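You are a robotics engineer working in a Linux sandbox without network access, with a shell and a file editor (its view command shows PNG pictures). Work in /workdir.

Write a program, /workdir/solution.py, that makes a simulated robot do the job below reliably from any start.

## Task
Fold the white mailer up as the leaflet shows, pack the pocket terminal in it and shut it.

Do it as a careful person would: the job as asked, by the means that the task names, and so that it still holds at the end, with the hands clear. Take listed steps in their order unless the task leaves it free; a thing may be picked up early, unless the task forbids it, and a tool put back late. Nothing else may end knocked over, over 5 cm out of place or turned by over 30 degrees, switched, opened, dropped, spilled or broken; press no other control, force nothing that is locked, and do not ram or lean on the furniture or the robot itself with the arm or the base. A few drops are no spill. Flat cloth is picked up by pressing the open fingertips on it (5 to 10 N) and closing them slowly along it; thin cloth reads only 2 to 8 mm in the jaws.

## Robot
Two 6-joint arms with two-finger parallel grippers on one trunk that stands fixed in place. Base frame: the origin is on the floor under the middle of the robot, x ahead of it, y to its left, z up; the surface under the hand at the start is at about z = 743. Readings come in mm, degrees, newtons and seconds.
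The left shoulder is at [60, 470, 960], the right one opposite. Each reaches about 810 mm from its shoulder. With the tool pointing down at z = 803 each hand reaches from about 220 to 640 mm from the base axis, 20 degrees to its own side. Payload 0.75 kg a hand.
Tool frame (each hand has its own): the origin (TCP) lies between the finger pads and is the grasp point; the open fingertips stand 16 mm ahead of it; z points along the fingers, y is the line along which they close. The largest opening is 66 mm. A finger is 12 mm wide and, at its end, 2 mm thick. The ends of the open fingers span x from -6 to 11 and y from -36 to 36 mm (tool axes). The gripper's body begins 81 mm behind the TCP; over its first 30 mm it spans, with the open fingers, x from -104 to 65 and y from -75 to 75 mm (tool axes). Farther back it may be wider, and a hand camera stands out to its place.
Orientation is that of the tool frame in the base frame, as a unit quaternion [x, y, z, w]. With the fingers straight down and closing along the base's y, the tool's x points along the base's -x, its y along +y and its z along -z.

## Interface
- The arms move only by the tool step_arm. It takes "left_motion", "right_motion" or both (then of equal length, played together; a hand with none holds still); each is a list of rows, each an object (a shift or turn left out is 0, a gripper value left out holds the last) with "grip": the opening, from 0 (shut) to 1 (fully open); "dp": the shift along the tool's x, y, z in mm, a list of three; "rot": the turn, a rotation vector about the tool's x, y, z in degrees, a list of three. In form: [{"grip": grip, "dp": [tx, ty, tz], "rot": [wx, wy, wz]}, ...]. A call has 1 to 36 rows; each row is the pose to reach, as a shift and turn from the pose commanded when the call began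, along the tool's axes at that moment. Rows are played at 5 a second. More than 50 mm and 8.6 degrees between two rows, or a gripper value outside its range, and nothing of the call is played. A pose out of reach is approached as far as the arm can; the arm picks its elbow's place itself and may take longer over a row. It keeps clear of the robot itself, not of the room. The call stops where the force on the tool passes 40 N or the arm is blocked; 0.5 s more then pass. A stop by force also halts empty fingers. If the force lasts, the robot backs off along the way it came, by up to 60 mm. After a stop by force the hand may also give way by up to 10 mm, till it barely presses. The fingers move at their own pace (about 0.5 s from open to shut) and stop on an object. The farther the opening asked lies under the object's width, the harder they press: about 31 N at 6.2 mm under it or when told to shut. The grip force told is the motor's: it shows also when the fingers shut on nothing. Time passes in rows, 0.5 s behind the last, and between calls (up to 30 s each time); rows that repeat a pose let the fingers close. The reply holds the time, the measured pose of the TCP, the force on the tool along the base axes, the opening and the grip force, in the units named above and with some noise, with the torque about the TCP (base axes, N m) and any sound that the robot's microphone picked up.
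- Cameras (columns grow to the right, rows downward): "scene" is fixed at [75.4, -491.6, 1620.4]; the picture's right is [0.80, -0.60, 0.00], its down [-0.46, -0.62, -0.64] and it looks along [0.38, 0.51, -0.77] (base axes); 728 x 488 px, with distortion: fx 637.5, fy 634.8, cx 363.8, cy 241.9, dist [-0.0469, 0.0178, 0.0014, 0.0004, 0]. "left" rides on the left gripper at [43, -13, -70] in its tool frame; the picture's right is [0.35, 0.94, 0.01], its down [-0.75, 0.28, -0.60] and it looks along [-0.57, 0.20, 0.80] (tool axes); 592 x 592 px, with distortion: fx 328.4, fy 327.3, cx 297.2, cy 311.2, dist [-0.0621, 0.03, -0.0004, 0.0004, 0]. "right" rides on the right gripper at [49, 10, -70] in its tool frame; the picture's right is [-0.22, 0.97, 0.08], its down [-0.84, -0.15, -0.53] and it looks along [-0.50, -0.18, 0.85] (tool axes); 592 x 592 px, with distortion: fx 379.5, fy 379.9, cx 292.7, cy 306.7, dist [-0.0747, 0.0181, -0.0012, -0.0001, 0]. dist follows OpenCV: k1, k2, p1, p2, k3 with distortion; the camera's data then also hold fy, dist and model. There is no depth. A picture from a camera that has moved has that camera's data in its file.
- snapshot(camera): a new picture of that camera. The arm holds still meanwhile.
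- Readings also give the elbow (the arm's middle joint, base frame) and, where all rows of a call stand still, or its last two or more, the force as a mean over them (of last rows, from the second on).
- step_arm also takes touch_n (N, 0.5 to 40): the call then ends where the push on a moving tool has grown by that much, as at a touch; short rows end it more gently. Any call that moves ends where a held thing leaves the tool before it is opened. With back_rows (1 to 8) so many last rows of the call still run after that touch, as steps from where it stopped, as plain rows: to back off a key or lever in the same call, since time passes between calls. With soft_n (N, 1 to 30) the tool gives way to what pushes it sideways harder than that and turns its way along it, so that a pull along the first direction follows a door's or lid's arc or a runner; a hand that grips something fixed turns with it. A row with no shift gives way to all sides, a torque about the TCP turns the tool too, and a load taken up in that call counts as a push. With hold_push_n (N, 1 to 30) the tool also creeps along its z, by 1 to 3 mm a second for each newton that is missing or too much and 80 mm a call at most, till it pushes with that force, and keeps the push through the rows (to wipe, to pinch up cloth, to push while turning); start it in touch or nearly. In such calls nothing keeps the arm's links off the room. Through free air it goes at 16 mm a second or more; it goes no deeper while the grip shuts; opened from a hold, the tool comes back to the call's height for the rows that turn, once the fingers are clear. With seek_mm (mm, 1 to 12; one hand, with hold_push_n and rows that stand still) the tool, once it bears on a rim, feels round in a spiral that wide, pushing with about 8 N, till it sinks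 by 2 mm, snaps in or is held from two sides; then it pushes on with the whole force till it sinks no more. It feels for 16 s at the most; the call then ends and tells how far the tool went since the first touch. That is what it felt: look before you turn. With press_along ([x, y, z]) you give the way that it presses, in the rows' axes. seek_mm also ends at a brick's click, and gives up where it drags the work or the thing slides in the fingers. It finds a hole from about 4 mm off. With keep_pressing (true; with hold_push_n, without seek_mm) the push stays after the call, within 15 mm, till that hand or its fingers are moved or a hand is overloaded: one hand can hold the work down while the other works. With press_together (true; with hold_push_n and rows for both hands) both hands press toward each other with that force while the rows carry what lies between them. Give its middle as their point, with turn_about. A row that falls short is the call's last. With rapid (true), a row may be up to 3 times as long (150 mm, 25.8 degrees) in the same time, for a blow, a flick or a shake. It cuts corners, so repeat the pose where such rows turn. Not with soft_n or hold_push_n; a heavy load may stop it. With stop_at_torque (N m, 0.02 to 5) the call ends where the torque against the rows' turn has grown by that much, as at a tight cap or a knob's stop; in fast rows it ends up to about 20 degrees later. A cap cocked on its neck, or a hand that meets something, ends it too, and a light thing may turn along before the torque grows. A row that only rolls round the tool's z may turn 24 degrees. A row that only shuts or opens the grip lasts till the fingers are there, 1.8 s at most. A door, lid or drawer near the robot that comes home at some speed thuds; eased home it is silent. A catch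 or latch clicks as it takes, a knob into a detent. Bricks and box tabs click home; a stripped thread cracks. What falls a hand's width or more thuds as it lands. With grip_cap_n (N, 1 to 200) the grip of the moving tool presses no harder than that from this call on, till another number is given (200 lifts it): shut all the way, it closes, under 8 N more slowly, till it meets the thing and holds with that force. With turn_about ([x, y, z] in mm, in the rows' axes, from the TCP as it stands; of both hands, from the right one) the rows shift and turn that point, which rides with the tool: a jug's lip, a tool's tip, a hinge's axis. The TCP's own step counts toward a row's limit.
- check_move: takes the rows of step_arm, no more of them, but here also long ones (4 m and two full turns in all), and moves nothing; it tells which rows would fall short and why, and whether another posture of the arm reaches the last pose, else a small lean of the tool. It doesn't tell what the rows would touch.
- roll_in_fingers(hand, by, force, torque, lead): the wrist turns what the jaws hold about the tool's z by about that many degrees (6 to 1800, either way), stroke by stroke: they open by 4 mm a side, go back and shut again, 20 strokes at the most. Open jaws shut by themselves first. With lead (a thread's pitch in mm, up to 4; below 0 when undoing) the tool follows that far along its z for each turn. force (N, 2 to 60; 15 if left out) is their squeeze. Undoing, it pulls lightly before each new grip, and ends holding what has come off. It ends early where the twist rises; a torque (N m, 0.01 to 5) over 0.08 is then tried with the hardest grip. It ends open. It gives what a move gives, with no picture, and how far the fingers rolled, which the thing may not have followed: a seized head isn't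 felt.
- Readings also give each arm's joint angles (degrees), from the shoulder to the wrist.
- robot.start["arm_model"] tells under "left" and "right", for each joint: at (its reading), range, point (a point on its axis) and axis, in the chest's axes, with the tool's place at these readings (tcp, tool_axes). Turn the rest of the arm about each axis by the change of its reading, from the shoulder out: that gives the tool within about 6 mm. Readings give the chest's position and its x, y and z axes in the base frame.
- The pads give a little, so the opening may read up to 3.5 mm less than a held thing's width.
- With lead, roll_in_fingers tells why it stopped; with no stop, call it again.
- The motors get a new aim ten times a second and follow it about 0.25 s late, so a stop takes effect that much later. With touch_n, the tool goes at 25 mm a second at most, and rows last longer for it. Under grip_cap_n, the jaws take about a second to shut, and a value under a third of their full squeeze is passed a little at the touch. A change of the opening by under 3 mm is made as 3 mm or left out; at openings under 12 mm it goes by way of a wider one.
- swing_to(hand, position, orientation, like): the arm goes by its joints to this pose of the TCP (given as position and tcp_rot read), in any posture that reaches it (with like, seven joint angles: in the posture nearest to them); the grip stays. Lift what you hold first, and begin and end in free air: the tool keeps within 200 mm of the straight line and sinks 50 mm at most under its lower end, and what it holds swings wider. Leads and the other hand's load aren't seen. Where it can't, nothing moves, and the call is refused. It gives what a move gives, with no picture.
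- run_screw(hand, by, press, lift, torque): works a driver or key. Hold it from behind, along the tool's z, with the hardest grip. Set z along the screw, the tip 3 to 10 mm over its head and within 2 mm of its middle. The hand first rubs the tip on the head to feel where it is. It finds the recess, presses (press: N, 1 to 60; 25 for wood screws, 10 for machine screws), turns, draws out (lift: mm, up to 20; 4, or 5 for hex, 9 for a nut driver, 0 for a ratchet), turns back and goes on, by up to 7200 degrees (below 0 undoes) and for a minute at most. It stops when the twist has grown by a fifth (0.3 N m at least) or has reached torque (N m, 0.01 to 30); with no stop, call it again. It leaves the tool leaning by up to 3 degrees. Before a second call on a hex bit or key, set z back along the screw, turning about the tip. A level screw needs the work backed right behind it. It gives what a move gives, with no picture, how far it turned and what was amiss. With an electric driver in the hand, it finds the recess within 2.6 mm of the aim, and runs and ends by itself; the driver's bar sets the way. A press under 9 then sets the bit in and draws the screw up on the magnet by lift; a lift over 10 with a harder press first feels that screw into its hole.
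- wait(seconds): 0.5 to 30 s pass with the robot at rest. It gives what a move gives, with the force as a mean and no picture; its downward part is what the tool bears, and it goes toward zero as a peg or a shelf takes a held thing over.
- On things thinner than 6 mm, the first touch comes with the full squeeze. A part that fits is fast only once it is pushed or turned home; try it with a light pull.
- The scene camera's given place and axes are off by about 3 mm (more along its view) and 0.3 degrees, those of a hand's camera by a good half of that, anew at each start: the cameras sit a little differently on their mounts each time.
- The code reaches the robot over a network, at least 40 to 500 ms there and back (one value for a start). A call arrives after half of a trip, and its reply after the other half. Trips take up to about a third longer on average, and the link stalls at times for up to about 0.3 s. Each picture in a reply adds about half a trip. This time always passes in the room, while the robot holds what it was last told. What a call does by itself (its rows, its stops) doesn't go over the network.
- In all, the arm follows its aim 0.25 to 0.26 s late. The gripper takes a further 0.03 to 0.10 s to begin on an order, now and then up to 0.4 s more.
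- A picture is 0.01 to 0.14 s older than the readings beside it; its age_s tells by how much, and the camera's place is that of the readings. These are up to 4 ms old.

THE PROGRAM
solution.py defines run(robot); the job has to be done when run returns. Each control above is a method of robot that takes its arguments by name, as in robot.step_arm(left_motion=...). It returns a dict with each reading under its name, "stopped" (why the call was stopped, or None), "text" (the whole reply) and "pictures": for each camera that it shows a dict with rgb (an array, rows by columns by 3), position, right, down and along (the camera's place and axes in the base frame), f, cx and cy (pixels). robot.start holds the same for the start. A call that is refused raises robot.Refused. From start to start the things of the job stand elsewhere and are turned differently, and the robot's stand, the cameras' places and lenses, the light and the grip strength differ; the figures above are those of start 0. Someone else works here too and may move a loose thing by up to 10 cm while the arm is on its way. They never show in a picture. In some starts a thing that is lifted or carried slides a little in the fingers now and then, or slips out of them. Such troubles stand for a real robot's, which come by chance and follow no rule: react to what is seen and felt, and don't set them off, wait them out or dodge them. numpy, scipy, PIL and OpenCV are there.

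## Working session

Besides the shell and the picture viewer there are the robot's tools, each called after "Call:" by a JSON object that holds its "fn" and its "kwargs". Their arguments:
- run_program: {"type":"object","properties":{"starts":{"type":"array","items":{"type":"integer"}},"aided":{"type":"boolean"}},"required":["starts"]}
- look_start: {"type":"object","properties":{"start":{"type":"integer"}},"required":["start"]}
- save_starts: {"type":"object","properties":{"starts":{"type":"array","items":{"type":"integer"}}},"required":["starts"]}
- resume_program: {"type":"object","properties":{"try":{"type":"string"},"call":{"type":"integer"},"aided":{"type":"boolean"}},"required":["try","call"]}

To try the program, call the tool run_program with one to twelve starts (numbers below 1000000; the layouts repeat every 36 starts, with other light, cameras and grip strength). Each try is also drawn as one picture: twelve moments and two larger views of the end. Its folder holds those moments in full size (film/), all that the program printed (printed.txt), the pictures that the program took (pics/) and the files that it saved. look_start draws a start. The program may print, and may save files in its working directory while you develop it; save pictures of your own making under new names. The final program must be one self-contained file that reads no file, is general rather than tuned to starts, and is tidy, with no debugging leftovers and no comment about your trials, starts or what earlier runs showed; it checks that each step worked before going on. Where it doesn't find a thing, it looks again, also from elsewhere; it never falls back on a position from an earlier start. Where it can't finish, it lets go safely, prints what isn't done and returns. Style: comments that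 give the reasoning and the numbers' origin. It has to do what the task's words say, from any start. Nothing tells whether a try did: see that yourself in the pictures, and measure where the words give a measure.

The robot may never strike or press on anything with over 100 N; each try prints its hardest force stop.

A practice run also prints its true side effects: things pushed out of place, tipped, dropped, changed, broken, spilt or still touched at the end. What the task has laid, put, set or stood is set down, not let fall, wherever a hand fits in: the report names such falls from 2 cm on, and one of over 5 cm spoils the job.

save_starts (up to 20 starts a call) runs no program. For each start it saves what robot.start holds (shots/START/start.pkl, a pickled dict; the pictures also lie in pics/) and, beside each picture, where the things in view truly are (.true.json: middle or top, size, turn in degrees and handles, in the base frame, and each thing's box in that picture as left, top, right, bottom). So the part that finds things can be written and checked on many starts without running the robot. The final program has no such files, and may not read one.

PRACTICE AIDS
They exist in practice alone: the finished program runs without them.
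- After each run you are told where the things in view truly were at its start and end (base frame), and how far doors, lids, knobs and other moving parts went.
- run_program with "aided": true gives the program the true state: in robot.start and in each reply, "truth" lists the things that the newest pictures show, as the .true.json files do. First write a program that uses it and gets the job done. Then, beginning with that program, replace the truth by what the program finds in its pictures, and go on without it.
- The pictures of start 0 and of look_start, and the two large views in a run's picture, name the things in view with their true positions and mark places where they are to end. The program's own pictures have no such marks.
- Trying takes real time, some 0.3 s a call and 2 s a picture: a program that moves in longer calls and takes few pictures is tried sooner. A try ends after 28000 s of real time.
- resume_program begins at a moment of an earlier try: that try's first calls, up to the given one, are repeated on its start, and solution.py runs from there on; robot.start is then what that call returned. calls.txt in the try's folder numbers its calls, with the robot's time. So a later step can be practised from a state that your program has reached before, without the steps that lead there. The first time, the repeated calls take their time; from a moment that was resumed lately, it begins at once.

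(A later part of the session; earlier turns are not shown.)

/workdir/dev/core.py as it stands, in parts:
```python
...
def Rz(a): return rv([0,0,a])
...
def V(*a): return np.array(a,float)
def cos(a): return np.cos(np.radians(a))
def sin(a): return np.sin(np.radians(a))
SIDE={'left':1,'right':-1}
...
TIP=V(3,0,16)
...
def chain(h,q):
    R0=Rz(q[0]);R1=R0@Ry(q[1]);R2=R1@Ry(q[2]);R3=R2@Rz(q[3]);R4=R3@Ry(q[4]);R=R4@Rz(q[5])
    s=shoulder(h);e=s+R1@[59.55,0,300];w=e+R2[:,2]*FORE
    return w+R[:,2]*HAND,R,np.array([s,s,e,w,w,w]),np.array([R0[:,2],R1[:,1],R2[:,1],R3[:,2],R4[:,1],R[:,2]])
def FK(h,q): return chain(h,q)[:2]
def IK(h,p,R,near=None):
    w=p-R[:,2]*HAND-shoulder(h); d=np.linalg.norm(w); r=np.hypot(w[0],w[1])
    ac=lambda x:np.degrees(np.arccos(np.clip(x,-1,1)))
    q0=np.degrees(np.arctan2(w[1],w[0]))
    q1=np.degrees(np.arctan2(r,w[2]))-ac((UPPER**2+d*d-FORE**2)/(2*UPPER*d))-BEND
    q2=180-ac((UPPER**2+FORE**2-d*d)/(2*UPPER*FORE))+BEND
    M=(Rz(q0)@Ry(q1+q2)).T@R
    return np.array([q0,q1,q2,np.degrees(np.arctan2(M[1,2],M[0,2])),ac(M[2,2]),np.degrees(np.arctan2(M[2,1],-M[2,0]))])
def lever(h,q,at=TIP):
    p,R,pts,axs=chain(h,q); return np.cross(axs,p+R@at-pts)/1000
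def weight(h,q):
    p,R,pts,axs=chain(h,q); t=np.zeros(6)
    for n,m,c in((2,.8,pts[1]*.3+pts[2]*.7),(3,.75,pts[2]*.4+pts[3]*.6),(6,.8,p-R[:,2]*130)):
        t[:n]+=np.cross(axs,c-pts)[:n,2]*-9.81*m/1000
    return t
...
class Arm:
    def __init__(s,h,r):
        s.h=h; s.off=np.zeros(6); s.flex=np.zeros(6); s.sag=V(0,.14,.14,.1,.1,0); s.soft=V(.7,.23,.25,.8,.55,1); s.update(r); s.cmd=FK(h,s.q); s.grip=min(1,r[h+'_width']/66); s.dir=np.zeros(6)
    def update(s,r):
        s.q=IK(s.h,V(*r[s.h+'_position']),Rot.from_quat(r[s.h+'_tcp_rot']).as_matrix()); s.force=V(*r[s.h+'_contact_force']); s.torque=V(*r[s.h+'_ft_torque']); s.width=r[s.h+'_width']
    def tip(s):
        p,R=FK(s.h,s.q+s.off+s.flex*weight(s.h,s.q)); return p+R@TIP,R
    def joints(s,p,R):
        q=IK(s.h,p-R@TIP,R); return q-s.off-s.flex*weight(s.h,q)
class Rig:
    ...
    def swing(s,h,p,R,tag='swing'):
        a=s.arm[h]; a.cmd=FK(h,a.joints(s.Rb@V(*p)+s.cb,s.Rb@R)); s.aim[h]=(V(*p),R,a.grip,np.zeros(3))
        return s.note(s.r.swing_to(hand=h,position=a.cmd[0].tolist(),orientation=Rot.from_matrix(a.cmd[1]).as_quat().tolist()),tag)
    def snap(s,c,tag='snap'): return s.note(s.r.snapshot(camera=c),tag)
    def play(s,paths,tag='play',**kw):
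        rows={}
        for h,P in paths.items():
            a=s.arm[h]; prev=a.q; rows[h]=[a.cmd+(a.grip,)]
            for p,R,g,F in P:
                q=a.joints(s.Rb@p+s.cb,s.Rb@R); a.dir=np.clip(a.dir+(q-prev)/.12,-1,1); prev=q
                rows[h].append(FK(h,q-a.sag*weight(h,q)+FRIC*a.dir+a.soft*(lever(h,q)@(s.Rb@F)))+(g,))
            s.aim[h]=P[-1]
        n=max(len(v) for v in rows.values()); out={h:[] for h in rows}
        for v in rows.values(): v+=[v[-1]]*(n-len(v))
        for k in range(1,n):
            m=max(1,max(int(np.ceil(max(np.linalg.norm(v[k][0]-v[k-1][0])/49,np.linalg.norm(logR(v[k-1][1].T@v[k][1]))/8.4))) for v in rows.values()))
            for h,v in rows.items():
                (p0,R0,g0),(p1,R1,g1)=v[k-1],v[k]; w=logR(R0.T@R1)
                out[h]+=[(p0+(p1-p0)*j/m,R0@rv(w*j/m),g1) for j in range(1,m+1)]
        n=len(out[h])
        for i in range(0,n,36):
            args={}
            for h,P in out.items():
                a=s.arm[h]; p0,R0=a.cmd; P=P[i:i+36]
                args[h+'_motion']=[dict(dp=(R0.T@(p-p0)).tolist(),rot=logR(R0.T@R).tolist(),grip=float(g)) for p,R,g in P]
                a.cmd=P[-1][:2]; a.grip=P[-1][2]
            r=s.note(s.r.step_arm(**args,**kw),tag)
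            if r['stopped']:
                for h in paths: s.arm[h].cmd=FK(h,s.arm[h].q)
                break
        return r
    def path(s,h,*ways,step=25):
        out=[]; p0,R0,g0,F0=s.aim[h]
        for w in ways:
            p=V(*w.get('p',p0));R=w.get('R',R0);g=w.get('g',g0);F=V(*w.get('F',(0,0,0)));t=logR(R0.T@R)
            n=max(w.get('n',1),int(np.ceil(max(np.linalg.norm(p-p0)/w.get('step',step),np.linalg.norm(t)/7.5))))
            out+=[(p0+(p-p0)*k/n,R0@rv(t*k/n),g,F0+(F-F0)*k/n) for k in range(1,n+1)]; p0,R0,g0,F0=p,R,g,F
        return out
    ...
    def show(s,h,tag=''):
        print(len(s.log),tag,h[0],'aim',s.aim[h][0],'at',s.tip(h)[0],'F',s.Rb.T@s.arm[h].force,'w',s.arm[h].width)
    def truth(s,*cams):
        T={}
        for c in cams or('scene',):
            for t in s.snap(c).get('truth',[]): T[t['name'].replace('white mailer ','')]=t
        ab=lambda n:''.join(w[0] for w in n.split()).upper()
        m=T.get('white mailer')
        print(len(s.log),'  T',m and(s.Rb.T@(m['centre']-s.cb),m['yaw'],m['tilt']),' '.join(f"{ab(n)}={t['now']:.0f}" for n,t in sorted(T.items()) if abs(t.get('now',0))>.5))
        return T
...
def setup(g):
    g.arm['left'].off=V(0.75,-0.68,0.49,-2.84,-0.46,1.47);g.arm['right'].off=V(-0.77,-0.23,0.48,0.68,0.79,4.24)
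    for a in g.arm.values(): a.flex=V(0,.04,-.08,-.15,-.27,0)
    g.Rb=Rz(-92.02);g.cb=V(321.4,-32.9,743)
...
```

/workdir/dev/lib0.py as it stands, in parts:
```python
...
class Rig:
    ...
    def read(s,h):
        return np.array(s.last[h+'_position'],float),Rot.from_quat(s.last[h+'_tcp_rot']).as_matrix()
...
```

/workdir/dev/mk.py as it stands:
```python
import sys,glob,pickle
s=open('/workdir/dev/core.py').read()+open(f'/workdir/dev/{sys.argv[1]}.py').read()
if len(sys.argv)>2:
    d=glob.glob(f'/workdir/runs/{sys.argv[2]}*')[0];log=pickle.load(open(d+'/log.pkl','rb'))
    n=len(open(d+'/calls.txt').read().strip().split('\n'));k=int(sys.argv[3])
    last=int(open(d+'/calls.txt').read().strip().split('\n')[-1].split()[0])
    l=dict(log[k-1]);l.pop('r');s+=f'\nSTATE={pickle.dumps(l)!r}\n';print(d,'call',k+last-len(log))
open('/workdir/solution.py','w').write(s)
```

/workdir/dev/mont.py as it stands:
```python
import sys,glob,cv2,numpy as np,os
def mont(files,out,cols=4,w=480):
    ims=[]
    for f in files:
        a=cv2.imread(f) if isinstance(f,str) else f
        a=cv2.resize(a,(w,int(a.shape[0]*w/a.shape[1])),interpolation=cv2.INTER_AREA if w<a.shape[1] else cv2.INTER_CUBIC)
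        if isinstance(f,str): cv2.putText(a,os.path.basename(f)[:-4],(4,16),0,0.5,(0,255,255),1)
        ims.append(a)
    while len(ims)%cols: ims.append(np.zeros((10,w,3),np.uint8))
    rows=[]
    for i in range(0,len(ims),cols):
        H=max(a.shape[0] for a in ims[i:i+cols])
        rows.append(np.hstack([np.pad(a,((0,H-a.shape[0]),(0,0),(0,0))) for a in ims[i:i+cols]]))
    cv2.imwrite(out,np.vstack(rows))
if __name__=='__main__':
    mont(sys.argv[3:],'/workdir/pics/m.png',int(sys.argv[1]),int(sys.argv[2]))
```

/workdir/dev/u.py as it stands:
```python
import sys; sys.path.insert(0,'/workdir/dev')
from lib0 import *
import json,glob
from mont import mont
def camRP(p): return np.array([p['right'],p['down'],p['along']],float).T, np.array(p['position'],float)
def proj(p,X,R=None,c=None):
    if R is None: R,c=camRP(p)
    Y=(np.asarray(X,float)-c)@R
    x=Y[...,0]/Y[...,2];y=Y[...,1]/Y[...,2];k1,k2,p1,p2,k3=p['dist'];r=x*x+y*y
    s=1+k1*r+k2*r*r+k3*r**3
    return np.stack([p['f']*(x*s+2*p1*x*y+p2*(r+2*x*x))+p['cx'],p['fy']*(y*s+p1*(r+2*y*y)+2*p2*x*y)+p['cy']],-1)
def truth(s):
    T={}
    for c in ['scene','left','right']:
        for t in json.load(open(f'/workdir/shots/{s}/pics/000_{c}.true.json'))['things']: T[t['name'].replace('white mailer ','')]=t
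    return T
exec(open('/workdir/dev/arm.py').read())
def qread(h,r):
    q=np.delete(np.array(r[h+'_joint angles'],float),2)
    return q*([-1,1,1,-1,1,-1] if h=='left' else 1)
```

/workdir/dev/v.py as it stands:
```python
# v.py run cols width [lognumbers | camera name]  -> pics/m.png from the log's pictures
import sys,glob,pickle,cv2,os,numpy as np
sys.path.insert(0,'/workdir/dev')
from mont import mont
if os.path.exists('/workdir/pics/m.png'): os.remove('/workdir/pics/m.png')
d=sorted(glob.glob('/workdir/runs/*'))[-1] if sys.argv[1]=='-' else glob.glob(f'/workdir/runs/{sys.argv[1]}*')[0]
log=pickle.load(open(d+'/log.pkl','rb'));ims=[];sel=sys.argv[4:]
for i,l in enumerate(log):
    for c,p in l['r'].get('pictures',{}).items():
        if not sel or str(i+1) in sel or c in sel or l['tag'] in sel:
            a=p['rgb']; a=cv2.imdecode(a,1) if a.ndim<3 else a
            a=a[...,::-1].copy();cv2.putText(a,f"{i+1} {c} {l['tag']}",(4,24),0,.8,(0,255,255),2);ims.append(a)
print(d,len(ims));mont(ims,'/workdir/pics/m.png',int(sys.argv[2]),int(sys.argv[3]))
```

View /workdir/pics/m.png

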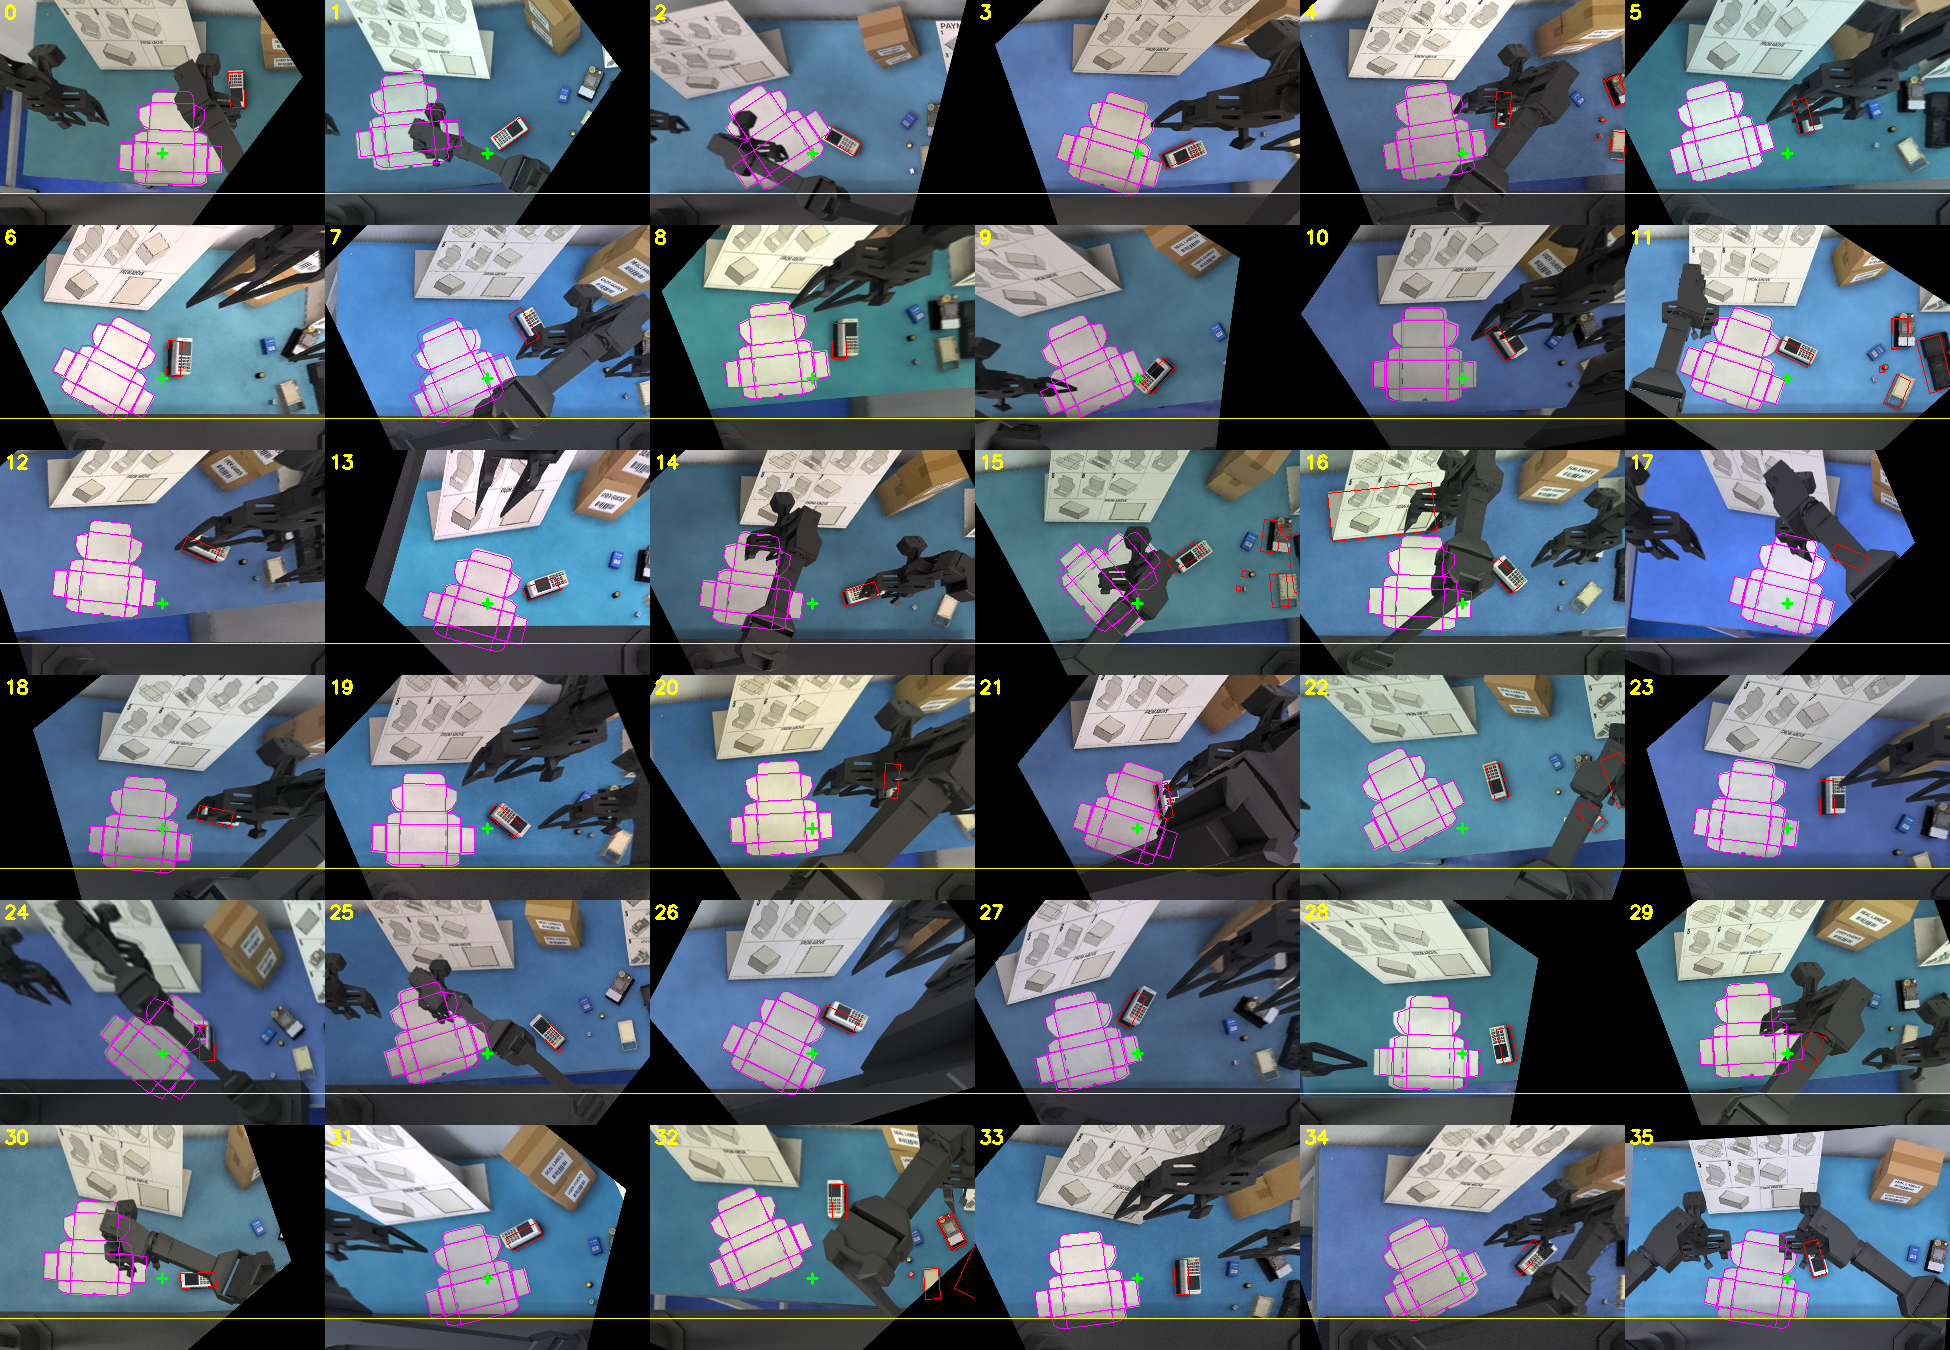

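```bash
cd /workdir/dev
cat >> core.py <<'EOF'
def unit(v): v=V(*v); return v/np.linalg.norm(v)
HANDS={1:'right',-1:'left'}
def W(s,at,a,cam,g=1,finger=None,F=(0,0,0),**kw):
    m=V(s,1,1);z=-unit(a)*m;x=V(*cam)*m;x=unit(x-(x@z)*z);y=np.cross(z,x);p=V(*at)*m
    if finger is not None: p=p-y*np.sign(y@(V(*finger)*m))*33*g
    return dict(p=p,R=np.array([x,y,z]).T,g=g,F=V(*F)*m,**kw)
def lean(a,az=0): return V(sin(a)*cos(az),sin(a)*sin(az),cos(a))
def up(w,dz,dx=0,dy=0,**kw): return {**w,'p':w['p']+V(dx,dy,dz),'F':V(0,0,0),**kw}
def mv(g,s,*ways,tag='mv',show=True):
    h=HANDS[s];r=g.play({h:g.path(h,*ways)},tag)
    if show: g.show(h,tag)
    return r
def mv2(g,a,b,tag='mv2'):
    g.play({'left':g.path('left',*a),'right':g.path('right',*b)},tag);g.show('left',tag);g.show('right',tag)
def sw(g,s,w): g.swing(HANDS[s],w['p'],w['R'])
def reloc(g,*cams):
    T=g.truth(*cams);m=T['white mailer'];Rb,cb=Rz(m['yaw']),V(*m['centre'][:2],g.cb[2])
    if 'left outer wall' in T: a=T['left outer wall']['axis'];Rb=Rz(np.degrees(np.arctan2(a[1],a[0]))-90)
    for h,(p,R,gr,F) in g.aim.items(): g.aim[h]=(Rb.T@(g.Rb@p+g.cb-cb),Rb.T@g.Rb@R,gr,F)
    g.Rb,g.cb=Rb,cb;return T
EOF
cat > f1.py <<'EOF'
def main(g):
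    setup(g);s=-1
    hold=W(-s,(30,20,1.6),lean(30),(1,0,0),F=(0,0,-15))
    e=lambda x,z,F=(0,0,0),**k:W(s,(x,76,z),lean(12),(0,-1,0),finger=(1,0,0),F=F,**k)
    sw(g,s,up(e(150,0),120,-40));sw(g,-s,up(hold,120,40))
    mv2(g,[e(150,15)],[up(hold,15)]);mv2(g,[e(150,0,(0,0,-7),n=3)],[dict(hold,n=3)])
    arc=[e(93.4+52*cos(t),52*sin(t),(-5*cos(t),0,-5*sin(t))) for t in range(10,71,10)]
    mv(g,s,e(145.4,0,(-8,0,-5),n=3),*arc)
    g.truth('scene','right')
    mv(g,s,e(130,75),e(160,70));reloc(g,'scene','right')
EOF
python mk.py f1
```

```text
(no output)
```

Call:
{"fn": "run_program", "kwargs": {"starts": [0], "aided": true}}

```text
start 0: the program ran to its end; ended at 12 s after 10 calls; force stops 0; side effects: pack box is still touched; picture: runs/013_start0/film.png
truly, at the start (base frame, mm): white mailer middle [321.0, -31.0, 744.0], turned -92.0 degrees; pocket terminal middle [590.0, -297.0, 756.0], turned 93.0 degrees; white mailer inside top [325.0, -31.0, 745.0], turned -92.0 degrees; white mailer right inner wall middle [316.0, -209.0, 744.0], turned to 0.0 degrees (shut 90.0, open 0.0); white mailer right wall top middle [317.0, -181.0, 744.0], turned to 0.0 degrees (shut 90.0, open 0.0); white mailer left outer wall middle [325.0, 91.0, 744.0], turned to 0.0 degrees (shut 90.0, open 0.0); white mailer left back ear middle [405.0, 85.0, 744.0], turned to 0.0 degrees (shut 90.0, open 0.0); white mailer right outer wall middle [318.0, -153.0, 744.0], turned to 0.0 degrees (shut 90.0, open 0.0); white mailer left wall top middle [326.0, 120.0, 744.0], turned to 0.0 degrees (shut 90.0, open 0.0); white mailer back wall middle [404.0, -33.0, 744.0], turned to -0.0 degrees (shut 90.0, open 0.0); white mailer right back ear middle [399.0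, -151.0, 744.0], turned to 0.0 degrees (shut 90.0, open 0.0); white mailer left inner wall middle [327.0, 147.0, 744.0], turned to 0.0 degrees (shut 90.0, open 0.0); white mailer left front ear middle [244.0, 89.0, 744.0], turned to -0.0 degrees (shut 90.0, open 0.0); white mailer front wall middle [240.0, -28.0, 744.0], turned to 0.0 degrees (shut 90.0, open 0.0); white mailer left lid wing middle [490.0, 71.0, 744.0], turned to 0.0 degrees (shut 90.0, open 0.0); white mailer right front ear middle [238.0, -146.0, 744.0], turned to -0.0 degrees (shut 90.0, open 0.0)
truly, at the end (base frame, mm): white mailer middle [322.0, -31.0, 744.0], turned -92.0 degrees; pocket terminal middle [590.0, -297.0, 756.0], turned 93.0 degrees; white mailer inside top [326.0, -31.0, 745.0], turned -92.0 degrees; white mailer back wall middle [404.0, -33.0, 744.0], turned to 0.0 degrees (shut 90.0, open 0.0); white mailer right outer wall middle [318.0, -152.0, 744.0], turned to 0.0 degrees (shut 90.0, open 0.0); white mailer left back ear middle [405.0, 85.0, 744.0], turned to 0.0 degrees (shut 90.0, open 0.0); white mailer right back ear middle [399.0, -151.0, 744.0], turned to 0.0 degrees (shut 90.0, open 0.0); white mailer front wall middle [240.0, -28.0, 744.0], turned to 0.0 degrees (shut 90.0, open 0.0); white mailer right wall top middle [317.0, -181.0, 744.0], turned to -0.0 degrees (shut 90.0, open 0.0); white mailer left outer wall middle [325.0, 91.0, 744.0], turned to 0.0 degrees (shut 90.0, open 0.0); white mailer left wall top middle [326.0, 120.0, 744.0], turned to -0.0 degrees (shut 90.0, open 0.0); white mailer left lid wing middle [490.0, 71.0, 744.0], turned to -0.0 degrees (shut 90.0, open 0.0); white mailer left inner wall middle [327.0, 148.0, 744.0], turned to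 -0.0 degrees (shut 90.0, open 0.0); white mailer right inner wall middle [316.0, -209.0, 744.0], turned to -0.0 degrees (shut 90.0, open 0.0); white mailer lid middle [484.0, -35.0, 744.0], turned to -0.0 degrees (shut 90.0, open 0.0); white mailer right lid wing middle [484.0, -142.0, 744.0], turned to 0.0 degrees (shut 90.0, open 0.0)
truly, parts that move: white mailer right inner wall turns from 90 (shut) to 0 (open) degrees: 0 at the start, 0 to 0 on the way, -0 at the end; white mailer right wall top turns from 90 (shut) to 0 (open) degrees: 0 at the start, 0 to 0 on the way, -0 at the end; white mailer left outer wall turns from 90 (shut) to 0 (open) degrees: 0 at the start, 0 to 0 on the way, 0 at the end; white mailer left back ear turns from 90 (shut) to 0 (open) degrees: 0 at the start, 0 to 0 on the way, 0 at the end; white mailer right outer wall turns from 90 (shut) to 0 (open) degrees: 0 at the start, 0 to 0 on the way, 0 at the end; white mailer left wall top turns from 90 (shut) to 0 (open) degrees: 0 at the start, 0 to 0 on the way, -0 at the end; white mailer back wall turns from 90 (shut) to 0 (open) degrees: -0 at the start, -0 to -0 on the way, 0 at the end; white mailer right back ear turns from 90 (shut) to 0 (open) degrees: 0 at the start, 0 to 0 on the way, 0 at the end
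3 mv2 l aim [-117.7   76.    21.9] at [-117.7   75.9   21. ] F [-1.8 -1.9  0.2] w 66.1
3 mv2 r aim [30.  20.  16.6] at [30.8 20.7 16.5] F [ 1.8 -1.2  0.9] w 66.1
4 mv2 l aim [-117.7   76.     6.9] at [-119.1   72.6    7.7] F [-3.1 -3.3 15.2] w 66.1
4 mv2 r aim [30.  20.   1.6] at [31.6 19.5  4.1] F [14.1 -6.  26.6] w 66.1
5 mv l aim [-78.9  76.   55.7] at [-79.3  70.8  49.2] F [-2.9 -2.1  1.3] w 66.1
7   T (array([-1.9,  0.5,  1. ]), -92.0, 0) 
8 mv l aim [-127.7   76.    76.9] at [-128.1   76.5   74.6] F [ 3.6  1.4 -1.6] w 66.1
10   T (array([-1.9,  0.5,  1. ]), -92.0, 0)
```

```bash
cd /workdir/dev && cat > stiff.py <<'EOF'
from core import *
import glob
np.set_printoptions(precision=3)
D=[]
for f in sorted(glob.glob('/workdir/runs/*/log.pkl')):
    log=pickle.load(open(f,'rb'));prev={}
    for l in log:
        if 'arm' not in l or 'left_position' not in l['r'] or l['r'].get('stopped') or 'reach' in l['r']['text']: continue
        for h in SIDE:
            a=l['arm'][h];q=a['q']
            if h in prev and abs(q-prev[h]).max()>.3:
                p,R,pts,axs=chain(h,q);tau=lever(h,q,V(0,0,0))@a['force']+axs@a['torque']
                D.append((IK(h,*a['cmd'])-q,tau,weight(h,q),q-prev[h]))
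            prev[h]=q
D=np.array(D);print(len(D))
for j in range(6):
    d=D[abs(D[:,3,j])>.25][:,:,j];A=np.c_[d[:,1],d[:,2],np.sign(d[:,3]),np.ones(len(d))]
    r=least_squares(lambda z:A@z-d[:,0],np.zeros(4),loss='soft_l1',f_scale=.05);print(j,len(d),r.x,'res',np.percentile(abs(r.fun),[50,90]),'tau sd',d[:,1].std())
for k in range(-6,0): print(D[k].round(2).tolist())
EOF
python stiff.py; cat ../runs/013_start0/calls.txt | cut -c1-200 | head -12
```

```text
154
0 88 [-0.509 -0.813  0.306 -0.008] res [0.141 0.535] tau sd 0.9094815814265182
1 123 [-0.166 -0.072  0.722 -0.582] res [0.145 0.535] tau sd 2.4271543727854223
2 116 [-0.272 -0.153  0.256 -0.054] res [0.133 0.458] tau sd 1.6407571250617858
3 110 [-0.76  -1.22   0.084 -0.016] res [0.197 0.499] tau sd 0.3361932210381261
4 130 [-0.212 -0.911  0.033 -0.048] res [0.17  0.467] tau sd 0.7884183202349879
5 127 [-1.509  0.84   0.224 -0.024] res [0.189 0.504] tau sd 0.1471228915010615
[[0.2, 0.6, 0.32, 0.07, -0.85, 0.22], [-0.01, -6.47, -1.89, -0.03, 0.93, -0.13], [0.0, 8.13, 3.01, 0.05, 0.06, 0.0], [0.12, 1.31, 0.54, -1.1, -1.23, 1.36]]
[[0.63, 1.79, -0.07, -0.39, -0.89, 0.32], [-1.19, -9.64, -0.65, 0.12, 1.5, 0.11], [0.0, 7.1, 2.51, -0.11, 0.02, 0.0], [-0.28, 1.77, 0.17, 4.5, -0.6, -5.24]]
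[[-0.33, -0.54, -0.91, -0.0, -0.14, -0.38], [0.14, -0.17, 0.79, 0.07, 0.65, 0.03], [0.0, 8.48, 3.34, 0.05, 0.06, 0.0], [-3.51, 0.31, -10.03, 2.46, 9.3, -6.18]]
[[0.63, 1.77, 0.04, -0.02, -1.02, -0.07], [-0.44, -11.13, -1.69, 0.24, 1.32, 0.03], [0.0, 7.11, 2.51, -0.11, 0.02, -0.0], [0.0, 0.01, -0.11, -0.37, 0.13, 0.39]]
[[0.38, -2.18, 0.38, -0.7, -0.43, 0.7], [-0.73, 0.37, -0.72, -0.27, -0.62, -0.03], [0.0, 7.85, 3.29, 0.05, 0.06, -0.0], [4.36, -8.18, 9.97, -0.57, -1.79, 4.51]]
[[0.61, 1.79, -0.06, -0.41, -0.87, 0.24], [-1.01, -10.89, -1.79, 0.26, 1.12, 0.07], [0.0, 7.1, 2.51, -0.11, 0.02, -0.0], [0.02, -0.02, 0.09, 0.39, -0.15, -0.31]]
1 1.8 s swing_to
2 3.9 s swing_to
3 5.6 s step_arm
4 6.8 s step_arm
5 9.5 s step_arm
6 9.6 s snapshot
7 9.9 s snapshot
8 11.4 s step_arm
9 11.5 s snapshot
10 11.8 s snapshot
```

```bash
cd /workdir/dev && cat > t.py <<'EOF'
from core import *
np.set_printoptions(precision=2)
log=pickle.load(open('/workdir/runs/013_start0/log.pkl','rb'))
for k in (2,3,4):
  l=log[k]
  for h in SIDE:
    a=Arm.__new__(Arm);a.__dict__.update(l['arm'][h]);p,R,g,F=l['aim'][h];Rb=l['Rb']
    q=a.joints(Rb@p+l['cb'],Rb@R)
    print(k,h,'q',a.q,l['r'][h+'_joint angles'],'\n  q-plan',a.q-q,'cmd-plan',IK(h,*a.cmd)-q,'\n  tau plan',lever(h,q)@(Rb@F),'read',-(lever(h,a.q,V(0,0,0))@a.force+chain(h,a.q)[3]@a.torque),'M',a.torque)
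print([(j['range']) for j in pickle.load(open('/workdir/shots/0/start.pkl','rb'))['arm_model']['right']['joints']])
EOF
python t.py
```

```text
2 left q [-45.69  41.45  83.55  -8.51  48.16 -37.39] [45.6, 41.4, 0.0, 83.6, 8.6, 48.2, 37.3] 
  q-plan [-0.18  0.18 -0.24  0.59  0.2  -0.7 ] cmd-plan [-0.3  -0.45 -0.93 -0.21 -0.21 -0.35] 
  tau plan [0. 0. 0. 0. 0. 0.] read [ 0.11 -0.43 -0.96 -0.09 -0.57 -0.07] M [ 0.05  0.02 -0.07]
2 right q [ 48.15  33.49 105.88  48.86  24.27 -87.71] [48.2, 33.5, 0.0, 105.9, 48.7, 24.2, -87.6] 
  q-plan [-0.05  0.   -0.13 -0.88  0.12  0.73] cmd-plan [ 0.3  -0.31 -0.86  0.21 -0.2  -0.35] 
  tau plan [0. 0. 0. 0. 0. 0.] read [-0.03 -0.   -0.68  0.09 -0.3  -0.  ] M [-0.03  0.02  0.01]
3 left q [-45.57  42.76  84.09  -9.62  46.93 -36.04] [45.6, 42.8, 0.0, 84.1, 9.6, 47.0, 36.0] 
  q-plan [-0.06 -0.23  0.23 -0.15  0.73  0.14] cmd-plan [ 0.15  0.37  0.54 -0.08 -0.12  0.35] 
  tau plan [0.   3.59 1.86 0.15 0.15 0.  ] read [ 0.01  6.47  1.89  0.03 -0.93  0.13] M [0.53 0.03 0.12]
3 right q [ 47.88  35.26 106.04  53.36  23.67 -92.95] [47.9, 35.3, 0.0, 106.0, 52.9, 23.7, -92.5] 
  q-plan [-0.33 -0.41  0.23  0.11  0.76 -0.67] cmd-plan [ 0.3   1.38  0.16 -0.28 -0.13 -0.35] 
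  tau plan [ 0.    7.39  4.04 -0.61  0.13  0.  ] read [ 1.19  9.64  0.65 -0.12 -1.5  -0.11] M [-0.25  0.34  0.06]
4 left q [-49.08  43.07  74.05  -7.16  56.23 -42.22] [49.1, 43.0, 0.0, 74.1, 7.2, 56.2, 42.1] 
  q-plan [-0.39  0.57  0.18  0.1   0.26  0.03] cmd-plan [-0.72  0.03 -0.73  0.1   0.12 -0.35] 
  tau plan [-0.61  2.34  0.96 -0.12 -0.13 -0.  ] read [-0.14  0.17 -0.79 -0.07 -0.65 -0.03] M [-0.04  0.01 -0.03]
4 right q [ 47.88  35.28 105.94  52.99  23.8  -92.56] [47.9, 35.3, 0.0, 106.0, 53.1, 23.7, -92.6] 
  q-plan [-0.33 -0.39  0.12 -0.26  0.89 -0.28] cmd-plan [ 0.3   1.38  0.16 -0.28 -0.13 -0.35] 
  tau plan [ 0.    7.39  4.04 -0.61  0.13  0.  ] read [ 0.44 11.13  1.69 -0.24 -1.32 -0.03] M [-0.27 -0.04 -0.06]Traceback (most recent call last):
  File "/workdir/dev/t.py", line 10, in <module>
    print([(j['range']) for j in pickle.load(open('/workdir/shots/0/start.pkl','rb'))['arm_model']['right']['joints']])
                                 ~~~~~~~~~~~~~~~~~~~~~~~~~~~~~~~~~~~~~~~~~~~~~~~~~~~~~~~~~~~~~~~~~~~~~~~~~~^^^^^^^^^^
KeyError: 'joints'
```

```bash
cd /workdir/dev && sed -i 's/s.soft=V(.7,.23,.25,.8,.55,1)/s.soft=V(.55,.19,.25,.8,.5,1.3)/' core.py && cat > f1.py <<'EOF'
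def main(g):
    setup(g);s=1;h=HANDS[s]
    sw(g,-s,W(-s,(0,-60,90),lean(45,-50),(0,-1,0)))
    A=lambda t,gr=1,x=85,N=14,**k:W(s,(x,76,1.6+2.3*sin(max(t,0))),lean(-t),(0,-1,0),g=gr,finger=(-1,0,0),F=(0,0,-N),**k)
    sw(g,s,up(A(0),100));mv(g,s,up(A(-2),12));mv(g,s,A(-2,n=3))
    r=g.play({h:[g.aim[h][:2]+(0,g.aim[h][3])]*3},grip_cap_n=8);g.show(h);print(r['right_grasp_force'])
    g.truth('left')
    for ts in ((0,2,4,6),(12,18,24,30,36)):
        w=min(g.arm[h].width,61)
        r=g.play({h:g.path(h,*[dict(A(t,w/66,85+(66-w)/2,12),g=0) for t in ts])});g.show(h);print(r['right_grasp_force'])
        g.truth('left','right')
    g.r.wait(seconds=3);g.truth('left')
    p,R=g.aim[h][:2];mv(g,s,dict(g=1),dict(p=p-R[:,2]*40));reloc(g,'left','scene')
EOF
python mk.py f1
```

```text
(no output)
```

Call:
{"fn": "run_program", "kwargs": {"starts": [0], "aided": true}}

```text
start 0: the program ran to its end; ended at 19 s after 17 calls; force stops 0; side effects: none; picture: runs/014_start0/film.png
truly, at the start (base frame, mm): white mailer middle [321.0, -31.0, 744.0], turned -92.0 degrees; pocket terminal middle [590.0, -297.0, 756.0], turned 93.0 degrees; white mailer inside top [325.0, -31.0, 745.0], turned -92.0 degrees; white mailer right inner wall middle [316.0, -209.0, 744.0], turned to 0.0 degrees (shut 90.0, open 0.0); white mailer right wall top middle [317.0, -181.0, 744.0], turned to 0.0 degrees (shut 90.0, open 0.0); white mailer left outer wall middle [325.0, 91.0, 744.0], turned to 0.0 degrees (shut 90.0, open 0.0); white mailer left back ear middle [405.0, 85.0, 744.0], turned to 0.0 degrees (shut 90.0, open 0.0); white mailer right outer wall middle [318.0, -153.0, 744.0], turned to 0.0 degrees (shut 90.0, open 0.0); white mailer left wall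 top middle [326.0, 120.0, 744.0], turned to 0.0 degrees (shut 90.0, open 0.0); white mailer back wall middle [404.0, -33.0, 744.0], turned to -0.0 degrees (shut 90.0, open 0.0); white mailer right back ear middle [399.0, -151.0, 744.0], turned to 0.0 degrees (shut 90.0, open 0.0); white mailer left inner wall middle [327.0, 147.0, 744.0], turned to 0.0 degrees (shut 90.0, open 0.0); white mailer left front ear middle [244.0, 89.0, 744.0], turned to -0.0 degrees (shut 90.0, open 0.0); white mailer front wall middle [240.0, -28.0, 744.0], turned to 0.0 degrees (shut 90.0, open 0.0); white mailer left lid wing middle [490.0, 71.0, 744.0], turned to 0.0 degrees (shut 90.0, open 0.0); white mailer right front ear middle [238.0, -146.0, 744.0], turned to -0.0 degrees (shut 90.0, open 0.0)
truly, at the end (base frame, mm): white mailer middle [322.0, -28.0, 744.0], turned -91.0 degrees; pocket terminal middle [590.0, -297.0, 756.0], turned 93.0 degrees; white mailer inside top [326.0, -28.0, 745.0], turned -91.0 degrees; white mailer right back ear middle [400.0, -147.0, 747.0], turned to 7.9 degrees (shut 90.0, open 0.0); white mailer front wall middle [240.0, -27.0, 744.0], turned to 0.0 degrees (shut 90.0, open 0.0); white mailer back wall middle [404.0, -30.0, 744.0], turned to -0.0 degrees (shut 90.0, open 0.0); white mailer right outer wall middle [320.0, -150.0, 744.0], turned to 0.0 degrees (shut 90.0, open 0.0); white mailer right lid wing middle [485.0, -138.0, 744.0], turned to 0.1 degrees (shut 90.0, open 0.0); white mailer right wall top middle [319.0, -179.0, 744.0], turned to -0.0 degrees (shut 90.0, open 0.0); white mailer lid middle [485.0, -31.0, 744.0], turned to 0.0 degrees (shut 90.0, open 0.0); white mailer left front ear middle [244.0, 91.0, 744.0], turned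 to -0.0 degrees (shut 90.0, open 0.0); white mailer right inner wall middle [318.0, -206.0, 744.0], turned to -0.0 degrees (shut 90.0, open 0.0); white mailer left outer wall middle [324.0, 94.0, 744.0], turned to 0.0 degrees (shut 90.0, open 0.0); white mailer right front ear middle [239.0, -145.0, 744.0], turned to 0.0 degrees (shut 90.0, open 0.0); white mailer left wall top middle [325.0, 122.0, 744.0], turned to 0.0 degrees (shut 90.0, open 0.0); white mailer tuck flap middle [563.0, -33.0, 744.0], turned to -0.0 degrees (shut 90.0, open 0.0)
truly, parts that move: white mailer right inner wall turns from 90 (shut) to 0 (open) degrees: 0 at the start, 0 to 0 on the way, -0 at the end; white mailer right wall top turns from 90 (shut) to 0 (open) degrees: 0 at the start, 0 to 0 on the way, -0 at the end; white mailer left outer wall turns from 90 (shut) to 0 (open) degrees: 0 at the start, 0 to 0 on the way, 0 at the end; white mailer left back ear turns from 90 (shut) to 0 (open) degrees: 0 at the start, 0 to 0 on the way, 0 at the end; white mailer right outer wall turns from 90 (shut) to 0 (open) degrees: 0 at the start, 0 to 0 on the way, 0 at the end; white mailer left wall top turns from 90 (shut) to 0 (open) degrees: 0 at the start, 0 to 0 on the way, 0 at the end; white mailer back wall turns from 90 (shut) to 0 (open) degrees: -0 at the start, -0 to -0 on the way, -0 at the end; white mailer right back ear turns from 90 (shut) to 0 (open) degrees: 0 at the start, 0 to 11.6 on the way, 7.9 at the end
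3 mv r aim [118.   76.   12.4] at [119.   74.4  11.8] F [-0.7 -0.5  0.9] w 66.1
4 mv r aim [118.   76.    0.4] at [120.   73.2  -0.1] F [ 2.6 -3.3 17.7] w 65.5
5  r aim [118.   76.    0.4] at [117.1  73.3  -0. ] F [ 2.2 -5.7 16.2] w 57.7
2.4
6   T (array([-1.9,  0.5,  1. ]), -92.0, 0) 
7  r aim [117.8  76.    4.9] at [116.7  73.4   4. ] F [ 2.2 -3.4 11.9] w 56.7
6.4
9   T (array([-1.9,  0.5,  1. ]), -92.0, 0) RBE=9
10  r aim [112.6  76.   19.6] at [109.9  72.9  14.4] F [-1.3  0.3  5.9] w 40.6
0.0
12   T (array([-1.9, -0.5,  1. ]), -92.0, 0) RBE=6
13   T (array([-1.9, -0.5,  1. ]), -92.0, 0) RBE=9
14 mv r aim [89.1 76.  52. ] at [88.2 75.9 51.9] F [ 4.7 -2.2  0.3] w 65.8
16   T (array([-4.9,  0.4,  1. ]), -91.0, 0) RBE=8
```

```bash
cd /workdir/dev && python v.py - 3 560 6 8 9 11 12 13; python - <<'EOF'
import pickle
log=pickle.load(open('/workdir/runs/014_start0/log.pkl','rb'));print(log[9]['r']['text']);print([l['time'] for l in log])
EOF
```

```text
/workdir/runs/014_start0 6
time_s: 12.9
left_position: [253.5, -22.7, 830.8]
left_tcp_rot: [-0.049, 0.923, -0.266, 0.273]
left_contact_force: [0.1, -2.5, -2.2]
left_ft_torque: [-0.01, 0.0, -0.04]
left_width: 66.1
left_grasp_force: 0.0
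left_joint angles: [77.6, 30.2, 0.0, 106.1, 100.8, -25.2, -27.0]
left_elbow: [102.9, 272.1, 1189.2]
right_position: [393.7, -129.3, 771.5]
right_tcp_rot: [-0.028, 0.953, -0.3, -0.005]
right_contact_force: [0.3, 1.3, 5.9]
right_ft_torque: [0.12, 0.0, -0.01]
right_width: 40.6
right_grasp_force: 0.0
right_joint angles: [53.9, 60.1, 0.0, 54.0, -20.1, 94.7, 53.9]
right_elbow: [231.1, -236.1, 1058.0]
right joints allow a turn about the tool's z of: [120.0, -220.0]
chest position: [-0.1, 0.1, 960.1]
chest axes: [[1.0, 0.0, 0.0], [0.0, 1.0, -0.0001], [0.0, 0.0001, 1.0]]
[3.3, 4.8, 6.2, 7.5, 8.7, 8.7, 10.4, 10.4, 10.4, 12.9, 12.9, 12.9, 12.9, 18.5, 18.5, 18.5]
```

View /workdir/pics/m.png

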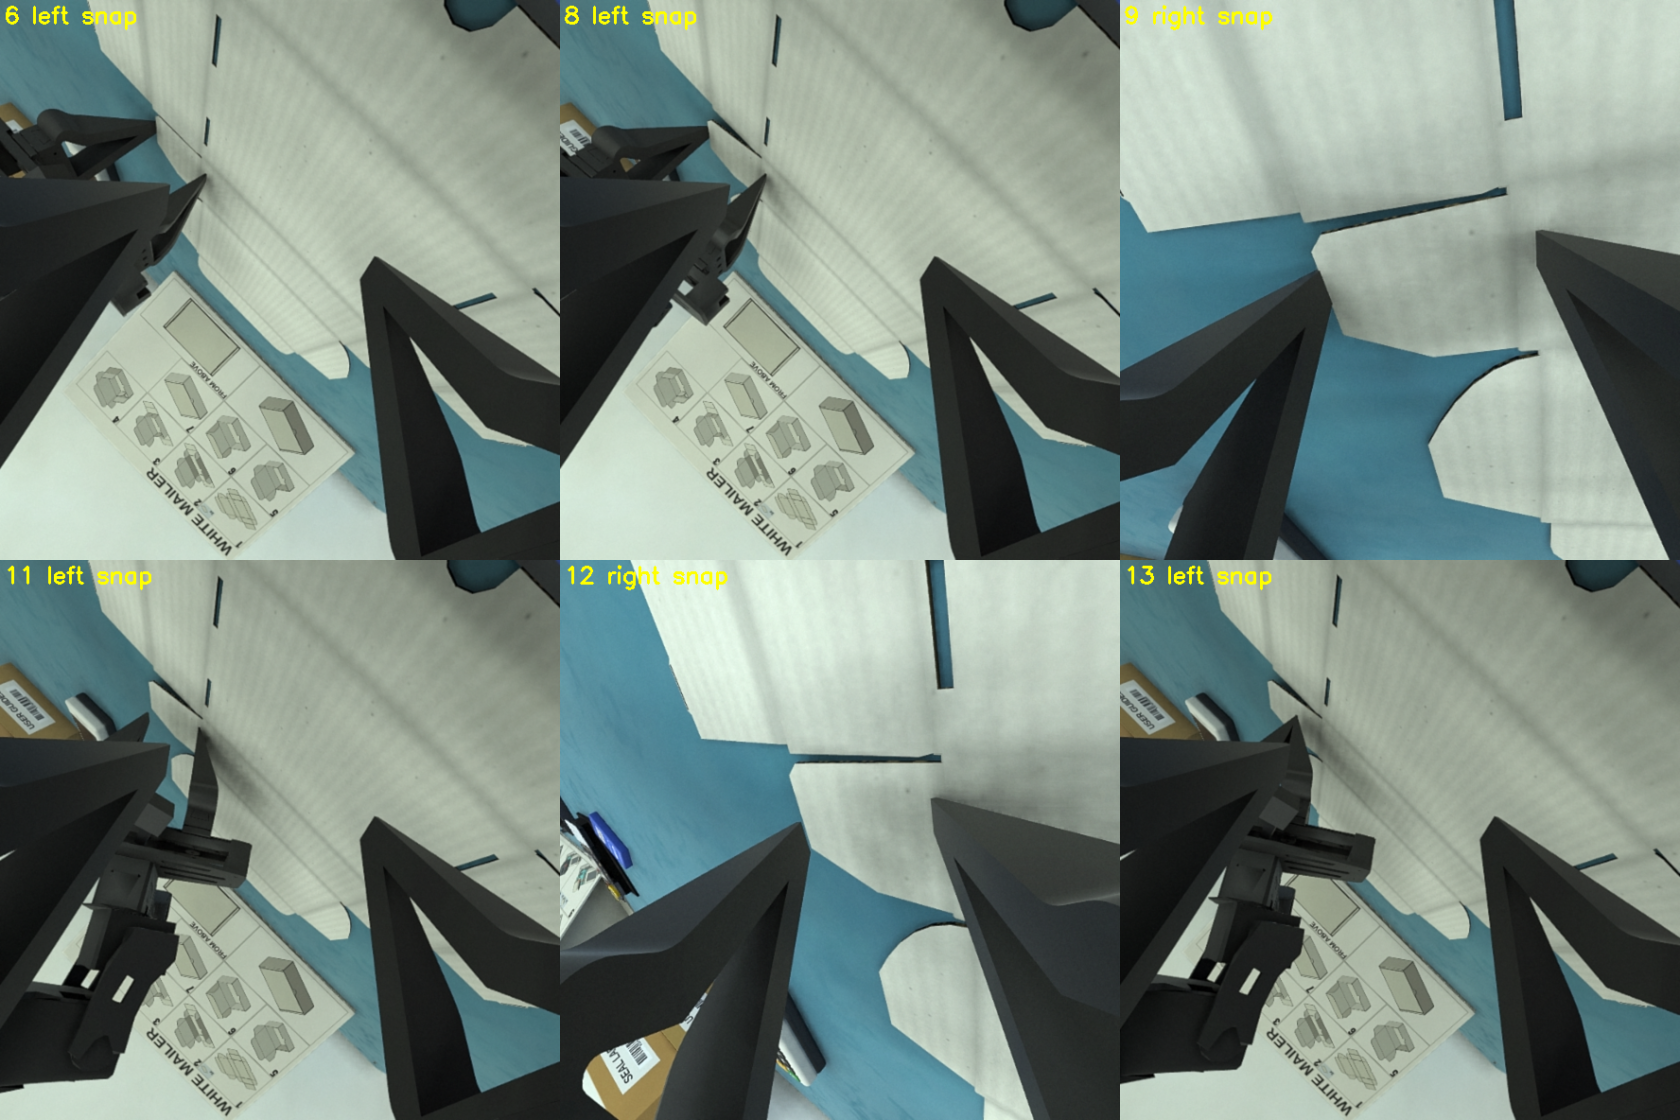

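```bash
cd /workdir/dev
python - <<'EOF'
s=open('core.py').read()
s=s.replace("""    return np.array([q0,q1,q2,np.degrees(np.arctan2(M[1,2],M[0,2])),ac(M[2,2]),np.degrees(np.arctan2(M[2,1],-M[2,0]))])
""","""    q=np.array([q0,q1,q2,np.degrees(np.arctan2(M[1,2],M[0,2])),ac(M[2,2]),np.degrees(np.arctan2(M[2,1],-M[2,0]))])
    o=wrap(q*[1,1,1,1,-1,1]+[0,0,0,180,0,180])
    return o if near is not None and abs(wrap(o-near)).sum()<abs(wrap(q-near)).sum() else q
def wrap(a): return (a+180)%360-180
SGN={'left':V(-1,1,1,-1,1,-1),'right':V(1,1,1,1,1,1)}
""")
s=s.replace("Rot.from_quat(r[s.h+'_tcp_rot']).as_matrix()); s.force","Rot.from_quat(r[s.h+'_tcp_rot']).as_matrix(),np.delete(r[s.h+'_joint angles'],2)*SGN[s.h]); s.force")
s=s.replace("""    def joints(s,p,R):
        q=IK(s.h,p-R@TIP,R)""","""    def joints(s,p,R,near=None):
        q=IK(s.h,p-R@TIP,R,near)""")
s=s.replace("a=s.arm[h]; a.cmd=FK(h,a.joints(s.Rb@V(*p)+s.cb,s.Rb@R));","a=s.arm[h]; q=a.joints(s.Rb@V(*p)+s.cb,s.Rb@R); a.cmd=FK(h,q);")
s=s.replace("as_quat().tolist()),tag)","as_quat().tolist(),like=np.insert(q*SGN[h],2,0).tolist()),tag)")
s=s.replace("q=a.joints(s.Rb@p+s.cb,s.Rb@R); a.dir","q=a.joints(s.Rb@p+s.cb,s.Rb@R,prev); a.dir")
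s=s.replace("def mv(g,s,*ways,tag='mv',show=True):\n    h=HANDS[s];r=g.play({h:g.path(h,*ways)},tag)","def mv(g,s,*ways,tag='mv',show=True,**kw):\n    h=HANDS[s];r=g.play({h:g.path(h,*ways)},tag,**kw)")
open('core.py','w').write(s)
EOF
cat > f1.py <<'EOF'
def main(g):
    setup(g);s=1;h=HANDS[s]
    sp=lambda x,z=2,**k:W(-s,(x,96,z),lean(52),(0,-1,0),finger=(0,0,-1),**k)
    sw(g,-s,up(sp(165),80));mv(g,-s,sp(165,8))
    A=lambda t,gr=1,y=45,N=14,**k:W(s,(113,y,1.6+2.3*sin(max(t,0))),lean(t,-90),(1,0,0),g=gr,finger=(0,-1,0),F=(0,0,-N),**k)
    sw(g,s,up(A(0),100));mv(g,s,up(A(-2),12));mv(g,s,A(-2,n=3));g.truth('right')
    r=g.play({h:[g.aim[h][:2]+(0,g.aim[h][3])]*3},grip_cap_n=8);g.show(h);print(r['right_grasp_force'])
    for ts in ((0,2,4,7,10),(16,22)):
        w=min(g.arm[h].width,61)
        r=g.play({h:g.path(h,*[dict(A(t,w/66,45+(66-w)/2,14),g=0) for t in ts])});g.show(h);print(r['right_grasp_force'])
        g.truth('left','right')
EOF
python mk.py f1
```

```text
(no output)
```

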